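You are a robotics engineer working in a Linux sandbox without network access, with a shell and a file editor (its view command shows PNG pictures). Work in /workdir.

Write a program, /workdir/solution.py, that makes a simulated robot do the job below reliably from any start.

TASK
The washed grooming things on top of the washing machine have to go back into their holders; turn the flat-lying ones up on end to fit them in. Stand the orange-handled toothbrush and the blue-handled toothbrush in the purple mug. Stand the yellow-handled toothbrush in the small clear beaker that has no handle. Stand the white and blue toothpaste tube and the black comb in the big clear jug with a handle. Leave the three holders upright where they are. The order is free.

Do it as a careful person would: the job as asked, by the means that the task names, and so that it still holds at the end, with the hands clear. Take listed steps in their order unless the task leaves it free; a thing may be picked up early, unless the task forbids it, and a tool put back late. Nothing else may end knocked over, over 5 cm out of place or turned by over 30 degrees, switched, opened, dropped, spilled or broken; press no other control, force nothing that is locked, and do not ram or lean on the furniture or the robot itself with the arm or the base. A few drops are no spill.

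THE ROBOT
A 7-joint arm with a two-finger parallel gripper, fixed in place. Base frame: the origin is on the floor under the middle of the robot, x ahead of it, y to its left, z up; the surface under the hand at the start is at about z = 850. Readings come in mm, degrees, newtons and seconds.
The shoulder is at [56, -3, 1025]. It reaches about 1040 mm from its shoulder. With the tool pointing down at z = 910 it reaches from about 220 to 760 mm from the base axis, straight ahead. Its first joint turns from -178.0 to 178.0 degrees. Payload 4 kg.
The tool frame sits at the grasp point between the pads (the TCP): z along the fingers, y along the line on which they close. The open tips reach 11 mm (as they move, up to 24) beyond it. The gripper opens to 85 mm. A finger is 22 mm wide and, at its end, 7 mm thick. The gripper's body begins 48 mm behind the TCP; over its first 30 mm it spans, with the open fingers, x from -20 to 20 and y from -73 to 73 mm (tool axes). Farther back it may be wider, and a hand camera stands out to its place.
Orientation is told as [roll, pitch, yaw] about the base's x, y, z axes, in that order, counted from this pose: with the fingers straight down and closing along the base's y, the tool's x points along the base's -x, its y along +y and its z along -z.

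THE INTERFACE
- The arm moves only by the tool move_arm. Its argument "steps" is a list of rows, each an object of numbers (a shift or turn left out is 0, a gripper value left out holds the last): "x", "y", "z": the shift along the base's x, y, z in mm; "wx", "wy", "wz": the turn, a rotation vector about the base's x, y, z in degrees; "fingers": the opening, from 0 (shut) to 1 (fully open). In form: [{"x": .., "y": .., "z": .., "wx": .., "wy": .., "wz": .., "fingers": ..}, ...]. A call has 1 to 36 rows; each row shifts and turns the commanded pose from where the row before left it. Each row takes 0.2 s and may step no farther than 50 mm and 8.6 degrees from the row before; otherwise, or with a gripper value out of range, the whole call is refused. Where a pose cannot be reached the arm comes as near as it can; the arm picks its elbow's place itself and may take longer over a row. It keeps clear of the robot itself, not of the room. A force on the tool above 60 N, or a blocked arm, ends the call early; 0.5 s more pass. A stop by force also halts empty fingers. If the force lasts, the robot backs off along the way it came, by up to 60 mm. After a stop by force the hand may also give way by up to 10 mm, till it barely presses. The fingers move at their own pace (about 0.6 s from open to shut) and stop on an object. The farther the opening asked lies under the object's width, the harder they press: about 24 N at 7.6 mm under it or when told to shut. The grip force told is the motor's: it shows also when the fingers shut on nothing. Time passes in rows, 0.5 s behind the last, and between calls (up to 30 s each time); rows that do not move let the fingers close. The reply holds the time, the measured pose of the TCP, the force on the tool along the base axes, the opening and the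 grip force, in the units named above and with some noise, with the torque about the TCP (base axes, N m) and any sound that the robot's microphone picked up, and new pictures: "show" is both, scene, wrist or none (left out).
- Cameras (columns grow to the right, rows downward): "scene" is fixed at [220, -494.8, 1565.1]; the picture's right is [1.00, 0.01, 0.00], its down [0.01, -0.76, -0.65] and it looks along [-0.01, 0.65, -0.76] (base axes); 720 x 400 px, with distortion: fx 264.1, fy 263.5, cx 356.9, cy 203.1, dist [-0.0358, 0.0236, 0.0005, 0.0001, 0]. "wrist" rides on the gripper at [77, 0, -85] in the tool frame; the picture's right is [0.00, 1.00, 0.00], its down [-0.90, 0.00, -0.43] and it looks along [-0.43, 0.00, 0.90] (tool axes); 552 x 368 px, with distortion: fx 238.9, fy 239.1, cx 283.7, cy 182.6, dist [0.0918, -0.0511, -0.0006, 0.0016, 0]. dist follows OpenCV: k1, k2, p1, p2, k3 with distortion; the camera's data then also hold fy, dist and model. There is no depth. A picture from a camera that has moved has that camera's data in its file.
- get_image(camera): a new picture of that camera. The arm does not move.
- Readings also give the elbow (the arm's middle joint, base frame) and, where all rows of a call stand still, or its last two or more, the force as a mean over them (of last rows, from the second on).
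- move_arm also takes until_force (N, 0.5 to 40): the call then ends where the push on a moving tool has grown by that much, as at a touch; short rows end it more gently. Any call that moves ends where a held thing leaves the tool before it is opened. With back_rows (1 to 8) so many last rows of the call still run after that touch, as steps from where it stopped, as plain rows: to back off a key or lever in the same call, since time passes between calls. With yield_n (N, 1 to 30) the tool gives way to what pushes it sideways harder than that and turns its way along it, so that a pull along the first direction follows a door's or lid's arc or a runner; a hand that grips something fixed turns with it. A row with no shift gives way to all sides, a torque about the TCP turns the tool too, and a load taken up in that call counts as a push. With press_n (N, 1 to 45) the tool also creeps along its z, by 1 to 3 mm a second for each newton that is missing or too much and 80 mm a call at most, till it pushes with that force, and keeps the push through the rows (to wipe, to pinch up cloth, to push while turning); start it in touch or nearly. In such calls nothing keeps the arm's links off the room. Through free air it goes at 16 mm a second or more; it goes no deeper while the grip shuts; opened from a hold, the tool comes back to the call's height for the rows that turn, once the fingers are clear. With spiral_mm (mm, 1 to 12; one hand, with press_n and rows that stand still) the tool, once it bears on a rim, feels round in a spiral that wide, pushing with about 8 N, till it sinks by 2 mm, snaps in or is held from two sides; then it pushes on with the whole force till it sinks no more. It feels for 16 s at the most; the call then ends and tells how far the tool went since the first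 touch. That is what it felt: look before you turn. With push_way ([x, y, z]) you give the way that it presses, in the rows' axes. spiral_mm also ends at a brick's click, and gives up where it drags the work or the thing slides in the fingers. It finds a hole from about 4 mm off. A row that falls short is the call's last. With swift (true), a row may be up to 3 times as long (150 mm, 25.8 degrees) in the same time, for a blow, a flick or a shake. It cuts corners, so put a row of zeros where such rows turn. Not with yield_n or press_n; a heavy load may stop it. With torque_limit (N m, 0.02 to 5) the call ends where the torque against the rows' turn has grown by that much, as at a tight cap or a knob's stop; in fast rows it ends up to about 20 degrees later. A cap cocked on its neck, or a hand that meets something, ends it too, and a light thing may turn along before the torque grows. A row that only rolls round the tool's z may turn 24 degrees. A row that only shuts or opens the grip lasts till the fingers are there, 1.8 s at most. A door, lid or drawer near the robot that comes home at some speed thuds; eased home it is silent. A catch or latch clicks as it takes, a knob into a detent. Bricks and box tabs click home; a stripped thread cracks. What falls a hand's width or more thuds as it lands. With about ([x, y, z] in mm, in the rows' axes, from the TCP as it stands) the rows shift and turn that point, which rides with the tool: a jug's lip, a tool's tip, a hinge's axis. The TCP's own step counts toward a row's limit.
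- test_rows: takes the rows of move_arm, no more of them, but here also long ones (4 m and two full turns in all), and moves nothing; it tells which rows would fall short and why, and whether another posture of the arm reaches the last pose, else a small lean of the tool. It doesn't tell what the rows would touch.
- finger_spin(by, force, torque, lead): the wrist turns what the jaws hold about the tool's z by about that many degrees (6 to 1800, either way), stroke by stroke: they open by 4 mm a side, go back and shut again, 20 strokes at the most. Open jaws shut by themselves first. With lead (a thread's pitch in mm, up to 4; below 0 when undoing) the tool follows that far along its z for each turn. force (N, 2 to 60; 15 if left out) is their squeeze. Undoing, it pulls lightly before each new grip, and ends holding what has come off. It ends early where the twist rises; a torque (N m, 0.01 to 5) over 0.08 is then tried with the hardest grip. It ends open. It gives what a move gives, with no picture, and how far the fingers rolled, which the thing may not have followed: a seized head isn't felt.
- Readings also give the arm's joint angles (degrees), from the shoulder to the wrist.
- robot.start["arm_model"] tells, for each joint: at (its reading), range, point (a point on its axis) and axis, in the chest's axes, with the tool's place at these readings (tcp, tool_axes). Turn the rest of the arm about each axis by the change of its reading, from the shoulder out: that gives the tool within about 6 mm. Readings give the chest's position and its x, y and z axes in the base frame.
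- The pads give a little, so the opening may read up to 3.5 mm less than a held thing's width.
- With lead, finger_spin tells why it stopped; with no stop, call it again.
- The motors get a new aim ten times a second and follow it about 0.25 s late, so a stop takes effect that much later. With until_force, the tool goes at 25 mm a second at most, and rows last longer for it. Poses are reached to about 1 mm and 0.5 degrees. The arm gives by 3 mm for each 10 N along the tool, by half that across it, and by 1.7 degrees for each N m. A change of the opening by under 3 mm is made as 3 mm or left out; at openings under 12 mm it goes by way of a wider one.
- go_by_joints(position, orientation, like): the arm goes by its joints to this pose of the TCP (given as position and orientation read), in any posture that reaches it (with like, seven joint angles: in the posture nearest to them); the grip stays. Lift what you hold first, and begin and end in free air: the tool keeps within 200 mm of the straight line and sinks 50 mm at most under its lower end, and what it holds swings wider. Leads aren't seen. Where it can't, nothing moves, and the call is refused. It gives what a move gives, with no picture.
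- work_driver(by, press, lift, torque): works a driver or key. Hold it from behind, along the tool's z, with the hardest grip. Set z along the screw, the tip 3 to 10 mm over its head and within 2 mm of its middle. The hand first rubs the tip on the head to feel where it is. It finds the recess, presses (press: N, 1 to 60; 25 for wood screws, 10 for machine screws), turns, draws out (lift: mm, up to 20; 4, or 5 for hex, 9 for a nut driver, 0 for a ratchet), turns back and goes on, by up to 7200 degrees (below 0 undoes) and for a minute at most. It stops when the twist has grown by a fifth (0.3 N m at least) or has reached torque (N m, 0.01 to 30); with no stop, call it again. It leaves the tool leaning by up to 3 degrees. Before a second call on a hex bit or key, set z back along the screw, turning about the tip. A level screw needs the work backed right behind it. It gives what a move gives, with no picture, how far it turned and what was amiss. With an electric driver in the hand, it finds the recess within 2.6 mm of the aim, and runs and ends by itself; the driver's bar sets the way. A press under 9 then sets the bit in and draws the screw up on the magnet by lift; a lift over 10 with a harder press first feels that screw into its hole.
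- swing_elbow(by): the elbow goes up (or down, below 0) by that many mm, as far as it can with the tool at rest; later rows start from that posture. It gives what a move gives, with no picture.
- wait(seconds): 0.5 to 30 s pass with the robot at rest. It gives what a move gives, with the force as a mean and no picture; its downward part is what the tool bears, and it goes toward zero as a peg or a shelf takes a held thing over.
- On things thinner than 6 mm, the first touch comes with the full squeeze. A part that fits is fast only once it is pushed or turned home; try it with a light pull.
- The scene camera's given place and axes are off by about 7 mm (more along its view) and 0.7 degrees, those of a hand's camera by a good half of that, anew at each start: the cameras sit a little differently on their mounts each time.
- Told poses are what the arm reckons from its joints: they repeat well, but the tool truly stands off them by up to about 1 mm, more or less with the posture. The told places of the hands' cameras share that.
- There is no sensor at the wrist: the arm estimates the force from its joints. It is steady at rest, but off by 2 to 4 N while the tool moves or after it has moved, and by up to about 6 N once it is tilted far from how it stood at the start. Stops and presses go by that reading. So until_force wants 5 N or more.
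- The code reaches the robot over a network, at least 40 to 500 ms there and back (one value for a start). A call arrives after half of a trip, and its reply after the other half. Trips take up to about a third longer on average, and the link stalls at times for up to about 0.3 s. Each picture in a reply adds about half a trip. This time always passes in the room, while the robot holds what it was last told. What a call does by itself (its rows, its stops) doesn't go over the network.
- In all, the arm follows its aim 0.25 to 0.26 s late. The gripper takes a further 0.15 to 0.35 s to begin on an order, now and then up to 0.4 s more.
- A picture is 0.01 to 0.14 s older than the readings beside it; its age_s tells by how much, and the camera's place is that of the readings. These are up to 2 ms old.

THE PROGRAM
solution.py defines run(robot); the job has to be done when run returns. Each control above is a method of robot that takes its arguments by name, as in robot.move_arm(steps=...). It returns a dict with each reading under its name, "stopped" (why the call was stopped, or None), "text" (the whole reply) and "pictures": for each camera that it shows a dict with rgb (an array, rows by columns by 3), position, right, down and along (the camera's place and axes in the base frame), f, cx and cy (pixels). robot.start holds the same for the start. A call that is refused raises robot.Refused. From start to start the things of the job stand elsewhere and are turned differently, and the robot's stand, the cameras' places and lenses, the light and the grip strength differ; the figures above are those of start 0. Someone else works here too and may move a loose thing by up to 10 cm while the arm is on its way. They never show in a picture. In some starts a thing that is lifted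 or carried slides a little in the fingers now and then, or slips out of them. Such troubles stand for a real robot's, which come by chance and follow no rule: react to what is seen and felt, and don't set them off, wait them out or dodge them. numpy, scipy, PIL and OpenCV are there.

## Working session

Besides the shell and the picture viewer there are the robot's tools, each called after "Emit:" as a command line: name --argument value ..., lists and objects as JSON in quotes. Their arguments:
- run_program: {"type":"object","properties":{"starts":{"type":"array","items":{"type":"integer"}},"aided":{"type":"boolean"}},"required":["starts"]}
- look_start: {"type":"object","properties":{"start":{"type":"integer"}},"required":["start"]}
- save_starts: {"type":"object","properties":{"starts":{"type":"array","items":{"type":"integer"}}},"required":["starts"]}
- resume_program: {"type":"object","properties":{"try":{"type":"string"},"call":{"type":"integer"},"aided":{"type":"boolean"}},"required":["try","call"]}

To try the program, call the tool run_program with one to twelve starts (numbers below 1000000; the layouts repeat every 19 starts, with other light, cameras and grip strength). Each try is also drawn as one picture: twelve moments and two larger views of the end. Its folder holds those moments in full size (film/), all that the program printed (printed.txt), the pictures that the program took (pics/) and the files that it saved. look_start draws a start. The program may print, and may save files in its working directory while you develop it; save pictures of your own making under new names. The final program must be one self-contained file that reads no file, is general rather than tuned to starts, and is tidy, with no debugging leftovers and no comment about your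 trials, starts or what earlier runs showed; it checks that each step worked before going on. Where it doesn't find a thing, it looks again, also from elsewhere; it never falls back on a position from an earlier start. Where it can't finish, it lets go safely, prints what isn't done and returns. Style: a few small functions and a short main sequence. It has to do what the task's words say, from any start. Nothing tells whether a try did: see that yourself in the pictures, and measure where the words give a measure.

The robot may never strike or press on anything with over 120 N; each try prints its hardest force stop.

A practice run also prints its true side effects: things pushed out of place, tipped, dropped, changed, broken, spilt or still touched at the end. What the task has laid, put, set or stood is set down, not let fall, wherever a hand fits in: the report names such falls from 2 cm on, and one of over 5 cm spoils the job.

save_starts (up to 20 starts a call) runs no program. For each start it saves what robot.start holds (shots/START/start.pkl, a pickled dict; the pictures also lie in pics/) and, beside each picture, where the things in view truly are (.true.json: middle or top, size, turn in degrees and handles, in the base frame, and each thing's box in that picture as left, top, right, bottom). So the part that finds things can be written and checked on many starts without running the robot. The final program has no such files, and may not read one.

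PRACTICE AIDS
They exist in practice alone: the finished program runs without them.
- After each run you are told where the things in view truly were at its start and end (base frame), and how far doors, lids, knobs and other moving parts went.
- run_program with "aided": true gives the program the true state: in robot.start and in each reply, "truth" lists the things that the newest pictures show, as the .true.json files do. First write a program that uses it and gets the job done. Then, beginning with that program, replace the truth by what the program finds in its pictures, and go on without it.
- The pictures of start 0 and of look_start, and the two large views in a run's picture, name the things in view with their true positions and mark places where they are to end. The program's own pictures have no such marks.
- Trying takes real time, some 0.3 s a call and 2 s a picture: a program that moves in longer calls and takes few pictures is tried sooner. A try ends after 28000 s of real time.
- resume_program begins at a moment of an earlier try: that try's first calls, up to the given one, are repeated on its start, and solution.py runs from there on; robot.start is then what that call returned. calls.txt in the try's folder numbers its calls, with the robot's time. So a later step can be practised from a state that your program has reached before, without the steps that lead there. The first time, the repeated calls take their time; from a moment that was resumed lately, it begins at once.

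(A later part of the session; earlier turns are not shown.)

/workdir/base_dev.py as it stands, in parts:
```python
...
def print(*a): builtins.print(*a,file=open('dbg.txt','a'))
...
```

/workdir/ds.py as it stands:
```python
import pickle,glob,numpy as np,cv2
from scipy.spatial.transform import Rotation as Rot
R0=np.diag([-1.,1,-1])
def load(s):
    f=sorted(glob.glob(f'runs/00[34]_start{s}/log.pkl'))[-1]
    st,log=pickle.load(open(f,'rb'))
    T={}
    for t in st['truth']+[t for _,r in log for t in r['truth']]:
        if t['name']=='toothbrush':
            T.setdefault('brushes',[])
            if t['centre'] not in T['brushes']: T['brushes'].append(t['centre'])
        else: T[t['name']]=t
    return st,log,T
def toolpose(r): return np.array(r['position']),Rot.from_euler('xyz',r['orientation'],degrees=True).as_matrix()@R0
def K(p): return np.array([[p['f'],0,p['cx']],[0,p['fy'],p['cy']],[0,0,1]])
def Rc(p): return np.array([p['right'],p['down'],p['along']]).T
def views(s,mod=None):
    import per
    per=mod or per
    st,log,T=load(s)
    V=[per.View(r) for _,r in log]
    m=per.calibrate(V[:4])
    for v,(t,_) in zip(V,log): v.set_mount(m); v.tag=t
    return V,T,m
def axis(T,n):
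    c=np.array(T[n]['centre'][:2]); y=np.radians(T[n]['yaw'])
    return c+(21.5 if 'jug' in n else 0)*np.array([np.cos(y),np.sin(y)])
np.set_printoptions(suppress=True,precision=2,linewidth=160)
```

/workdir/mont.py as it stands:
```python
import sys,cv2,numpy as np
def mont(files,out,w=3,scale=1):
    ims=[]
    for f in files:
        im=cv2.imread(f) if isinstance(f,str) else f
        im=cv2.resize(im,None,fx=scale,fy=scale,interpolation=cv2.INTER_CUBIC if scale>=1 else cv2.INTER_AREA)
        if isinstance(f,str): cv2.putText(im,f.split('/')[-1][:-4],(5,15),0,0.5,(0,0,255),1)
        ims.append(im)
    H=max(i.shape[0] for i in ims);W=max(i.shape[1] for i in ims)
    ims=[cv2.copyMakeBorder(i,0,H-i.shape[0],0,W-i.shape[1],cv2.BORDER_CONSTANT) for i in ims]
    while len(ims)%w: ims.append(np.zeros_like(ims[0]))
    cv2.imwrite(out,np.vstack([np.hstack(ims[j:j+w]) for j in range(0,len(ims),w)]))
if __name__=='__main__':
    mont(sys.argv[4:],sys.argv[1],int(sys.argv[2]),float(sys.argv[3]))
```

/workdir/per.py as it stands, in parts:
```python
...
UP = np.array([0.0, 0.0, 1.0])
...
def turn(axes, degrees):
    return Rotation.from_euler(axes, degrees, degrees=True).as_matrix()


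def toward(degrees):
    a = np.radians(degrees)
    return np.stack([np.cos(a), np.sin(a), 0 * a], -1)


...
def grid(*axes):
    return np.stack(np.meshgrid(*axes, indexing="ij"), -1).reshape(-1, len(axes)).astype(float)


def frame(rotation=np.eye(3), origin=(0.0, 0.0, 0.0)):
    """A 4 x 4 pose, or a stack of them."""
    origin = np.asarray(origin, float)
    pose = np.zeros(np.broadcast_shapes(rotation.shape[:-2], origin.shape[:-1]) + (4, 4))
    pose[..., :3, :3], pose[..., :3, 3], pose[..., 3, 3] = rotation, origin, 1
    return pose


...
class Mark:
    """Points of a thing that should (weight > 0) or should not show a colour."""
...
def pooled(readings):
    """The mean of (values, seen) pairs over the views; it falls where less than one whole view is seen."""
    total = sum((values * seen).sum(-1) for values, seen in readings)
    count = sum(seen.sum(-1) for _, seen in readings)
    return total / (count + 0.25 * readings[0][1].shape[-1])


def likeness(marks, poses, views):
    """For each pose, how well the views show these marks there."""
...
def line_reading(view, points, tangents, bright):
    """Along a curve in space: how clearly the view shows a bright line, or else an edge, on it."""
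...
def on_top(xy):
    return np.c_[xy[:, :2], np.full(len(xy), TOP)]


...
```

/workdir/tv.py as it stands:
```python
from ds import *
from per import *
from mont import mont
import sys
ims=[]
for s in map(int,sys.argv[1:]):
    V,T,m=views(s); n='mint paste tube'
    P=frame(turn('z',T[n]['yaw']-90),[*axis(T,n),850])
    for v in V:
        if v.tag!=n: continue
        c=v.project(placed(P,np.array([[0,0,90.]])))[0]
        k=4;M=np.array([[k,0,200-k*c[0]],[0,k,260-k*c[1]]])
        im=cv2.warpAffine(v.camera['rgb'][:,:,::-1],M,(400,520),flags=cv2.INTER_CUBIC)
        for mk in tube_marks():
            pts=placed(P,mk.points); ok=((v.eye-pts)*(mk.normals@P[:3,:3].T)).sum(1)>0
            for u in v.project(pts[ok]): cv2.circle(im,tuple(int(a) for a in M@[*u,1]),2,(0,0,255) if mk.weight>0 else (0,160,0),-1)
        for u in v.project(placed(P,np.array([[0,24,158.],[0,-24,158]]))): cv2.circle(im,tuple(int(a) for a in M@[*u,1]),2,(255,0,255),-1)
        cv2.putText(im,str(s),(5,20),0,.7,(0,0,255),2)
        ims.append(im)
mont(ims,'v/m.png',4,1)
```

View /workdir/v/m.png

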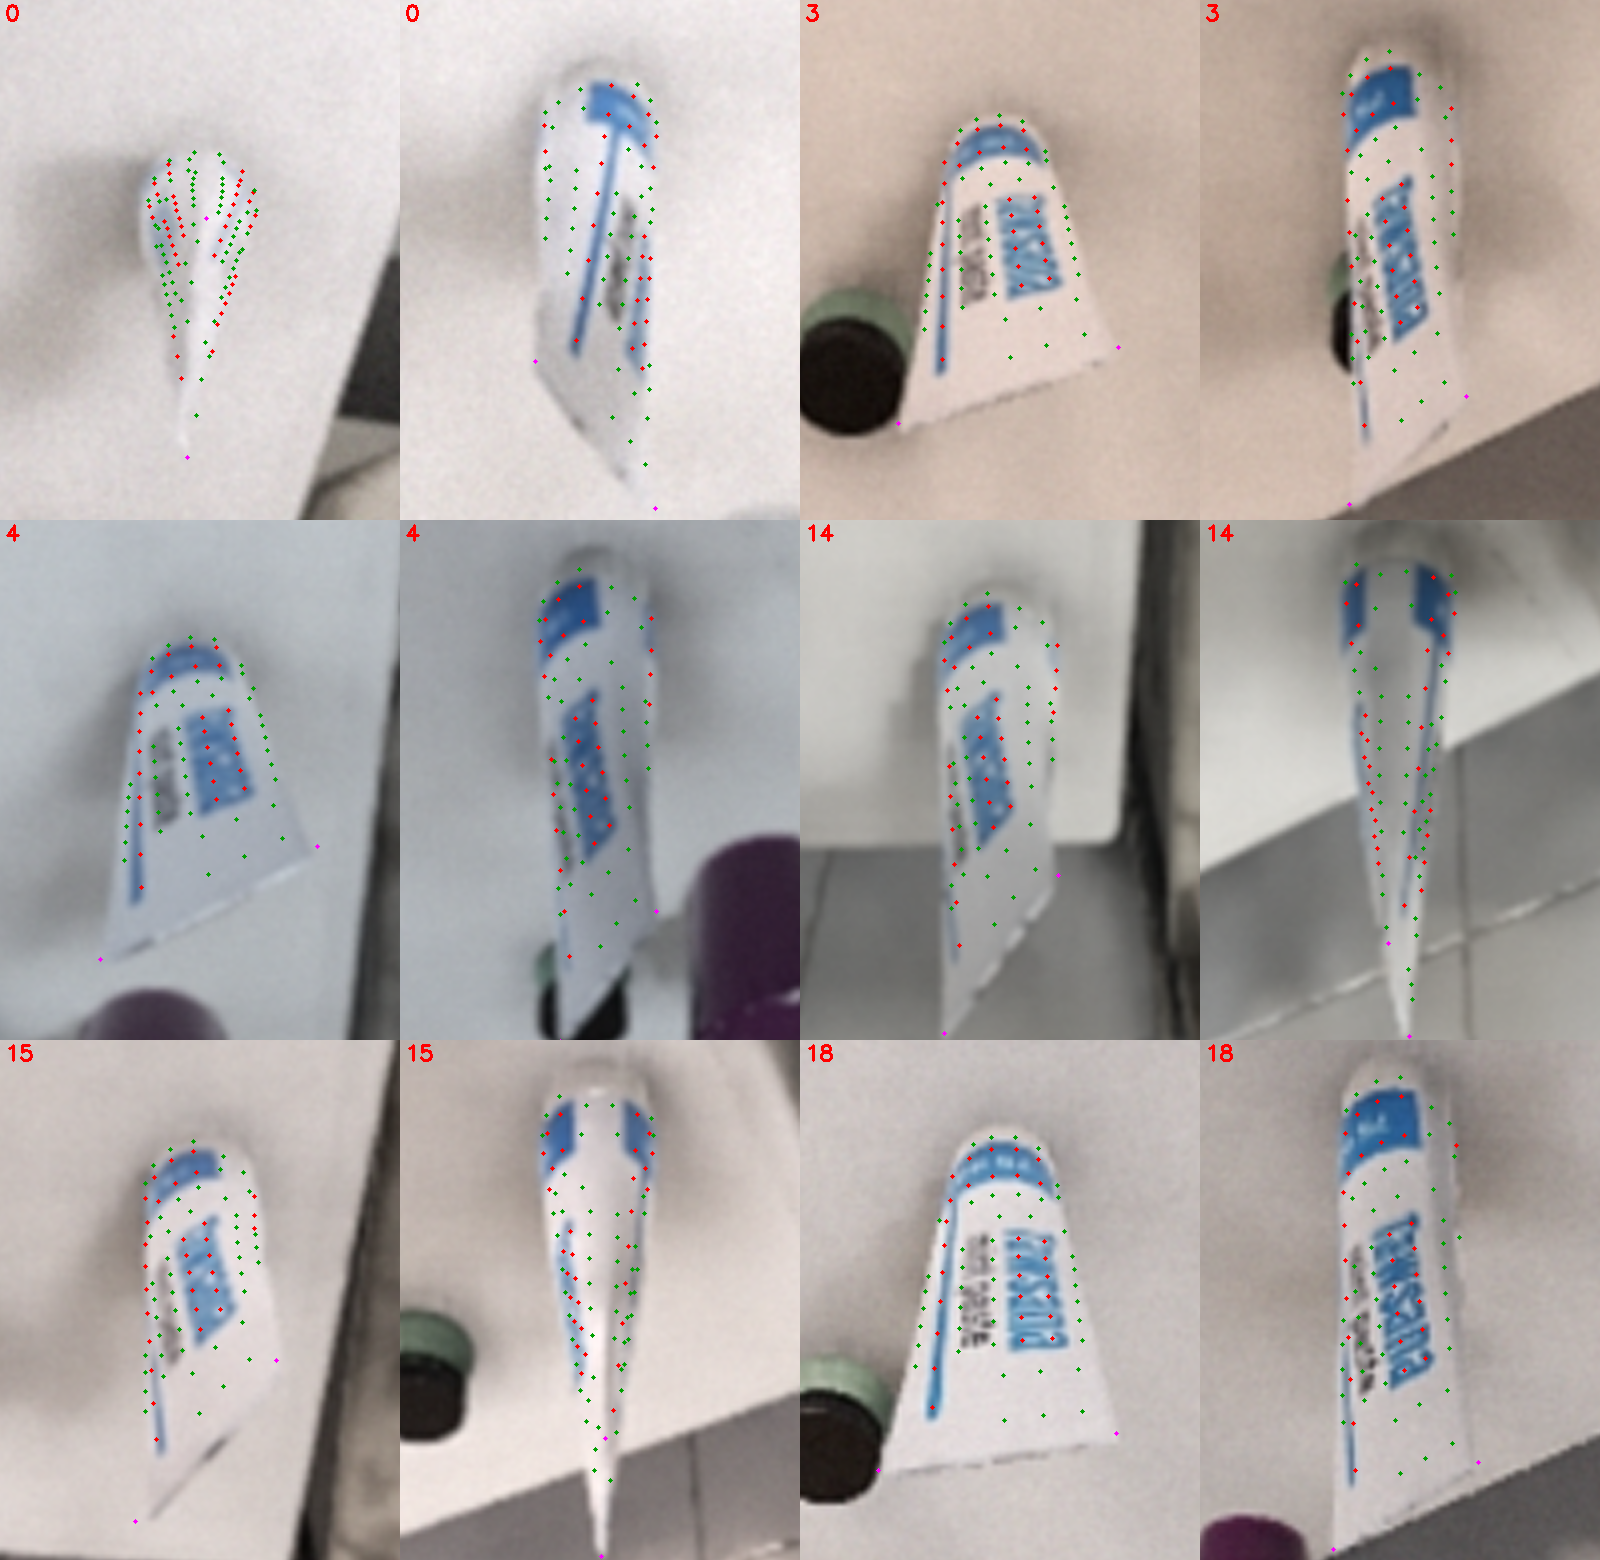

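```bash
cd /workdir && python3 tv.py 6 7 16 12 && python3 mont.py v/m1.png 4 0.75 $(for s in 003_start7 004_start16 003_start6; do ls runs/$s/pics/*wrist.png | sed -n 2,5p; done)
```

```text
(no output)
```

View /workdir/v/m.png

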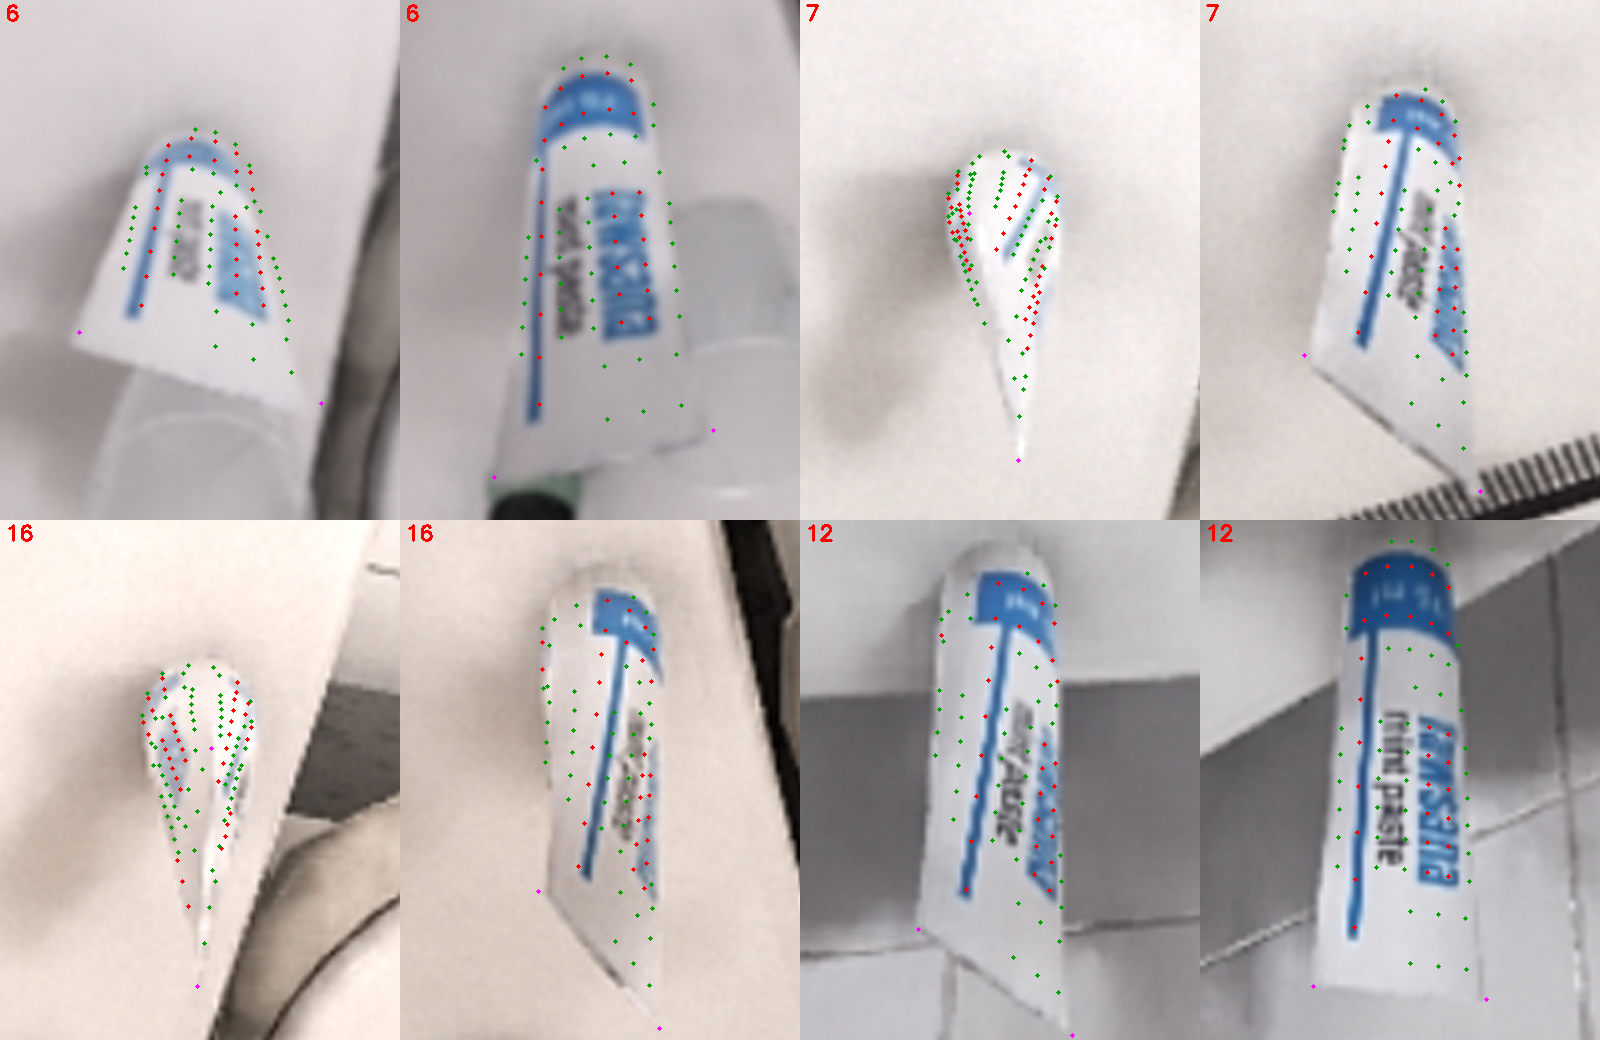

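View /workdir/v/m1.png

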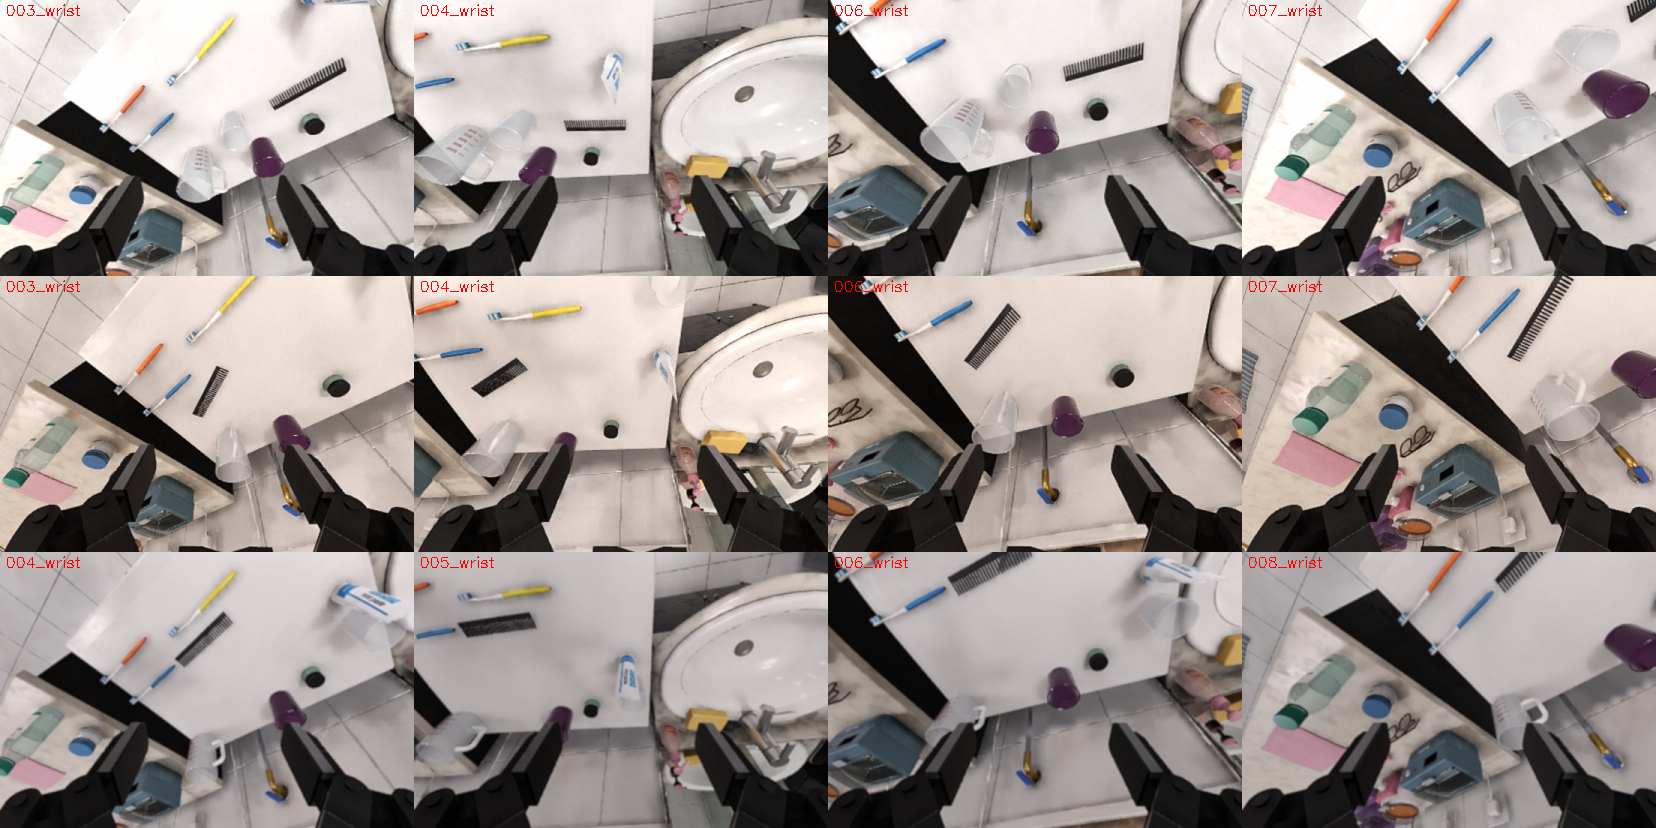

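```bash
cd /workdir && cat > fit_t.py <<'E'
from ds import *
from per import *
from scipy.optimize import minimize
n='mint paste tube'
def marks(d0,d1,p,b0,ys,yn):
    def on_faces(weight,*patches):
        y,z=np.vstack([grid(*q) for q in patches]).T
        t=np.clip((z-20)/138,0,1); depth=d1+(d0-d1)*(1-t**p); breadth=b0+(24-b0)*t
        x=depth*np.sqrt(np.clip(1-(y/breadth)**2,0,1))
        P,N=np.c_[x,y,z],np.c_[x/depth**2,y/breadth**2,0.1*x/depth**2]; N/=np.linalg.norm(N,axis=1,keepdims=True)
        return Mark('blue',weight,np.r_[P,P*[-1,-1,1]],np.r_[N,N*[-1,-1,1]])
    name,stripe=np.linspace(78,123,6),np.linspace(56,141,7)
    return [on_faces(.6,([-13,-7,0,7,13],[26,43])),on_faces(.7,([yn+3.5,yn-3.5],name),([ys],stripe)),
            on_faces(-.6,([-13,-7,0,6],[17,54]),([-17.4,17.4],[28,42])),on_faces(-.7,([yn-9.5,yn+9.5,ys-5,ys+5],name),([-18,-10,-2],[66,135,150]))]
D=[]
for s in range(19):
    V,T,m=views(s); D.append(([v for v in V if v.tag==n],np.r_[axis(T,n),T[n]['yaw']-90]))
off=grid(np.arange(-3,3.1,.75),np.arange(-3,3.1,.75),[0])
def f(x):
    M=marks(*x); return -np.mean([likeness(M,frame(turn('z',(p+off)[:,2:]),on_top(p+off)),[v]).max() for vs,p in D for v in vs])
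x0=[17.5,1,1,17.5,13.5,-9.75]; print(f(x0))
o=minimize(f,x0,method='Nelder-Mead',options=dict(maxfev=160,initial_simplex=np.vstack([x0,x0+np.diag([1,1,.4,1,1,1])]))); print(o.x,o.fun)
E
python3 fit_t.py
cat > evh.py <<'E'
from ds import *
from per import *
wrap=lambda a,p=360:(a+p/2)%p-p/2
n='measuring jug'
H=np.array([[54,116],[64,113],[75,109],[84,100],[87,88],[87,76],[86,64],[80,52],[68,45],[55,41.]])
def handle(pose,views):
    yaws=np.arange(0,360,4.); out=toward(yaws)[:,None]
    pts=pose[:3,3]+out*H[:,:1]+UP*H[:,1:]; tg=np.gradient(pts,axis=1)/10
    R=[]
    for v in views:
        side=np.cross(tg,pts-v.eye); side*=5/np.linalg.norm(side,axis=-1,keepdims=True)
        R+=[line_reading(v,pts+k*side,tg,False) for k in (-1,1)]
    sc=pooled(R); return yaws,sc
for s in range(19):
    V,T,m=views(s); out=f'{s:2d}'
    P=frame(origin=[*axis(T,n),850])
    for vs in (V[:4],V[4:6],V[:6],V):
        y,sc=handle(P,vs); b=y[sc.argmax()]
        out+=f" ({wrap(b-T[n]['yaw']-180):4.0f} {sc.max():.2f} {sc[abs(wrap(y-b))>25].max():.2f})"
    print(out)
E
python3 evh.py; python3 -c "
import pickle
for s in range(19):
    st=pickle.load(open(f'shots/{s}/start.pkl','rb')); print(st['chest position'],st['arm_model']['point'][0],end=';')
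from ds import *
for s in range(19):
    st,log,T=load(s); seen={}
    for r in [st]+[r for _,r in log]:
        for t in r['truth']:
            if t['name']!='toothbrush': seen.setdefault(t['name'],set()).add(tuple(t.get('centre',[0])))
    print(s,{k:v for k,v in seen.items() if len(v)>1},len(T['brushes']),end='; ')
"
```

```text
-0.40111089708306424
[17.32  1.17  1.49 16.06 11.98 -9.89] -0.4331663207858143
 0 (  -1 0.22 0.08) (  -5 0.19 0.06) (  -5 0.20 0.04) (  -1 0.21 0.03)
 1 (   1 0.41 0.20) (   1 0.29 0.08) (   1 0.37 0.03) (   1 0.38 0.01)
 2 (   6 0.31 0.12) (   2 0.35 0.11) (   2 0.26 0.03) (   2 0.29 0.01)
 3 (  -2 0.46 0.06) (   2 0.40 0.12) (   2 0.44 0.05) (   2 0.45 0.02)
 4 (  -4 0.23 0.08) (  -4 0.24 0.04) (  -4 0.24 0.03) (  -4 0.27 0.03)
 5 (  -4 0.32 0.08) (   0 0.26 0.07) (  -4 0.29 0.05) (   0 0.31 0.06)
 6 (   5 0.39 0.20) (   1 0.38 0.16) (   1 0.40 0.05) (   1 0.37 0.06)
 7 (   2 0.18 0.10) (   2 0.25 0.07) (   2 0.21 0.01) (   2 0.27 -0.00)
 8 (   1 0.29 0.05) (   1 0.26 0.06) (   1 0.29 0.02) (   1 0.29 -0.00)
 9 (  -4 0.42 0.06) (  -4 0.36 0.05) (  -4 0.40 0.02) (  -4 0.32 0.02)
10 (  -2 0.30 0.05) (   2 0.24 0.04) (  -2 0.28 0.03) (  -2 0.32 0.00)
11 (   1 0.39 0.36) (   9 0.39 0.09) (   1 0.39 0.10) (   1 0.42 0.10)
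12 (  -7 0.31 0.06) (  -3 0.30 0.06) (  -3 0.31 0.02) (  -3 0.30 0.03)
13 (  -2 0.45 0.07) (  -2 0.28 0.10) (  -2 0.39 0.01) (  -2 0.36 0.01)
14 (  -2 0.30 0.06) (   2 0.21 0.07) (  -2 0.26 0.02) (  -2 0.22 0.00)
15 (   4 0.52 0.18) (   4 0.31 0.11) (   4 0.45 -0.00) (   4 0.42 -0.00)
16 (   3 0.35 0.09) (  -1 0.28 0.08) (   3 0.32 0.01) (  -1 0.29 0.02)
17 (  -3 0.32 0.05) (  -3 0.34 0.10) (  -3 0.33 0.02) (  -3 0.34 0.02)
18 (   4 0.26 0.23) (   0 0.32 0.10) (   0 0.26 0.10) (   0 0.31 0.05)
[-0.3, -0.1, 1024.8] [60.0, 0.0, -128.4];[0.1, -0.2, 1024.8] [60.0, 0.0, -128.4];[0.1, -0.1, 1024.9] [60.0, 0.0, -128.4];[-0.0, -0.1, 1024.7] [60.0, 0.0, -128.4];[0.0, 0.1, 1024.8] [60.0, 0.0, -128.4];[-0.2, -0.1, 1024.8] [60.0, 0.0, -128.4];[0.0, -0.1, 1024.7] [60.0, 0.0, -128.4];[0.1, -0.1, 1024.7] [60.0, 0.0, -128.4];[0.1, 0.1, 1024.8] [60.0, 0.0, -128.4];[-0.1, 0.0, 1024.8] [60.0, 0.0, -128.4];[-0.0, 0.1, 1024.8] [60.0, 0.0, -128.4];[0.0, 0.2, 1024.5] [60.0, 0.0, -128.4];[0.0, 0.1, 1024.9] [60.0, 0.0, -128.4];[0.1, -0.0, 1024.7] [60.0, 0.0, -128.4];[0.1, 0.1, 1024.7] [60.0, 0.0, -128.4];[0.0, -0.2, 1025.0] [60.0, 0.0, -128.4];[-0.2, 0.2, 1024.8] [60.0, 0.0, -128.4];[0.1, -0.0, 1025.1] [60.0, 0.0, -128.4];[0.0, 0.0, 1024.9] [60.0, 0.0, -128.4];0 {} 3; 1 {} 3; 2 {} 3; 3 {} 3; 4 {} 3; 5 {} 3; 6 {} 3; 7 {} 3; 8 {} 3; 9 {} 3; 10 {} 3; 11 {} 3; 12 {} 3; 13 {} 3; 14 {} 3; 15 {} 3; 16 {} 3; 17 {} 3; 18 {} 3; 
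```

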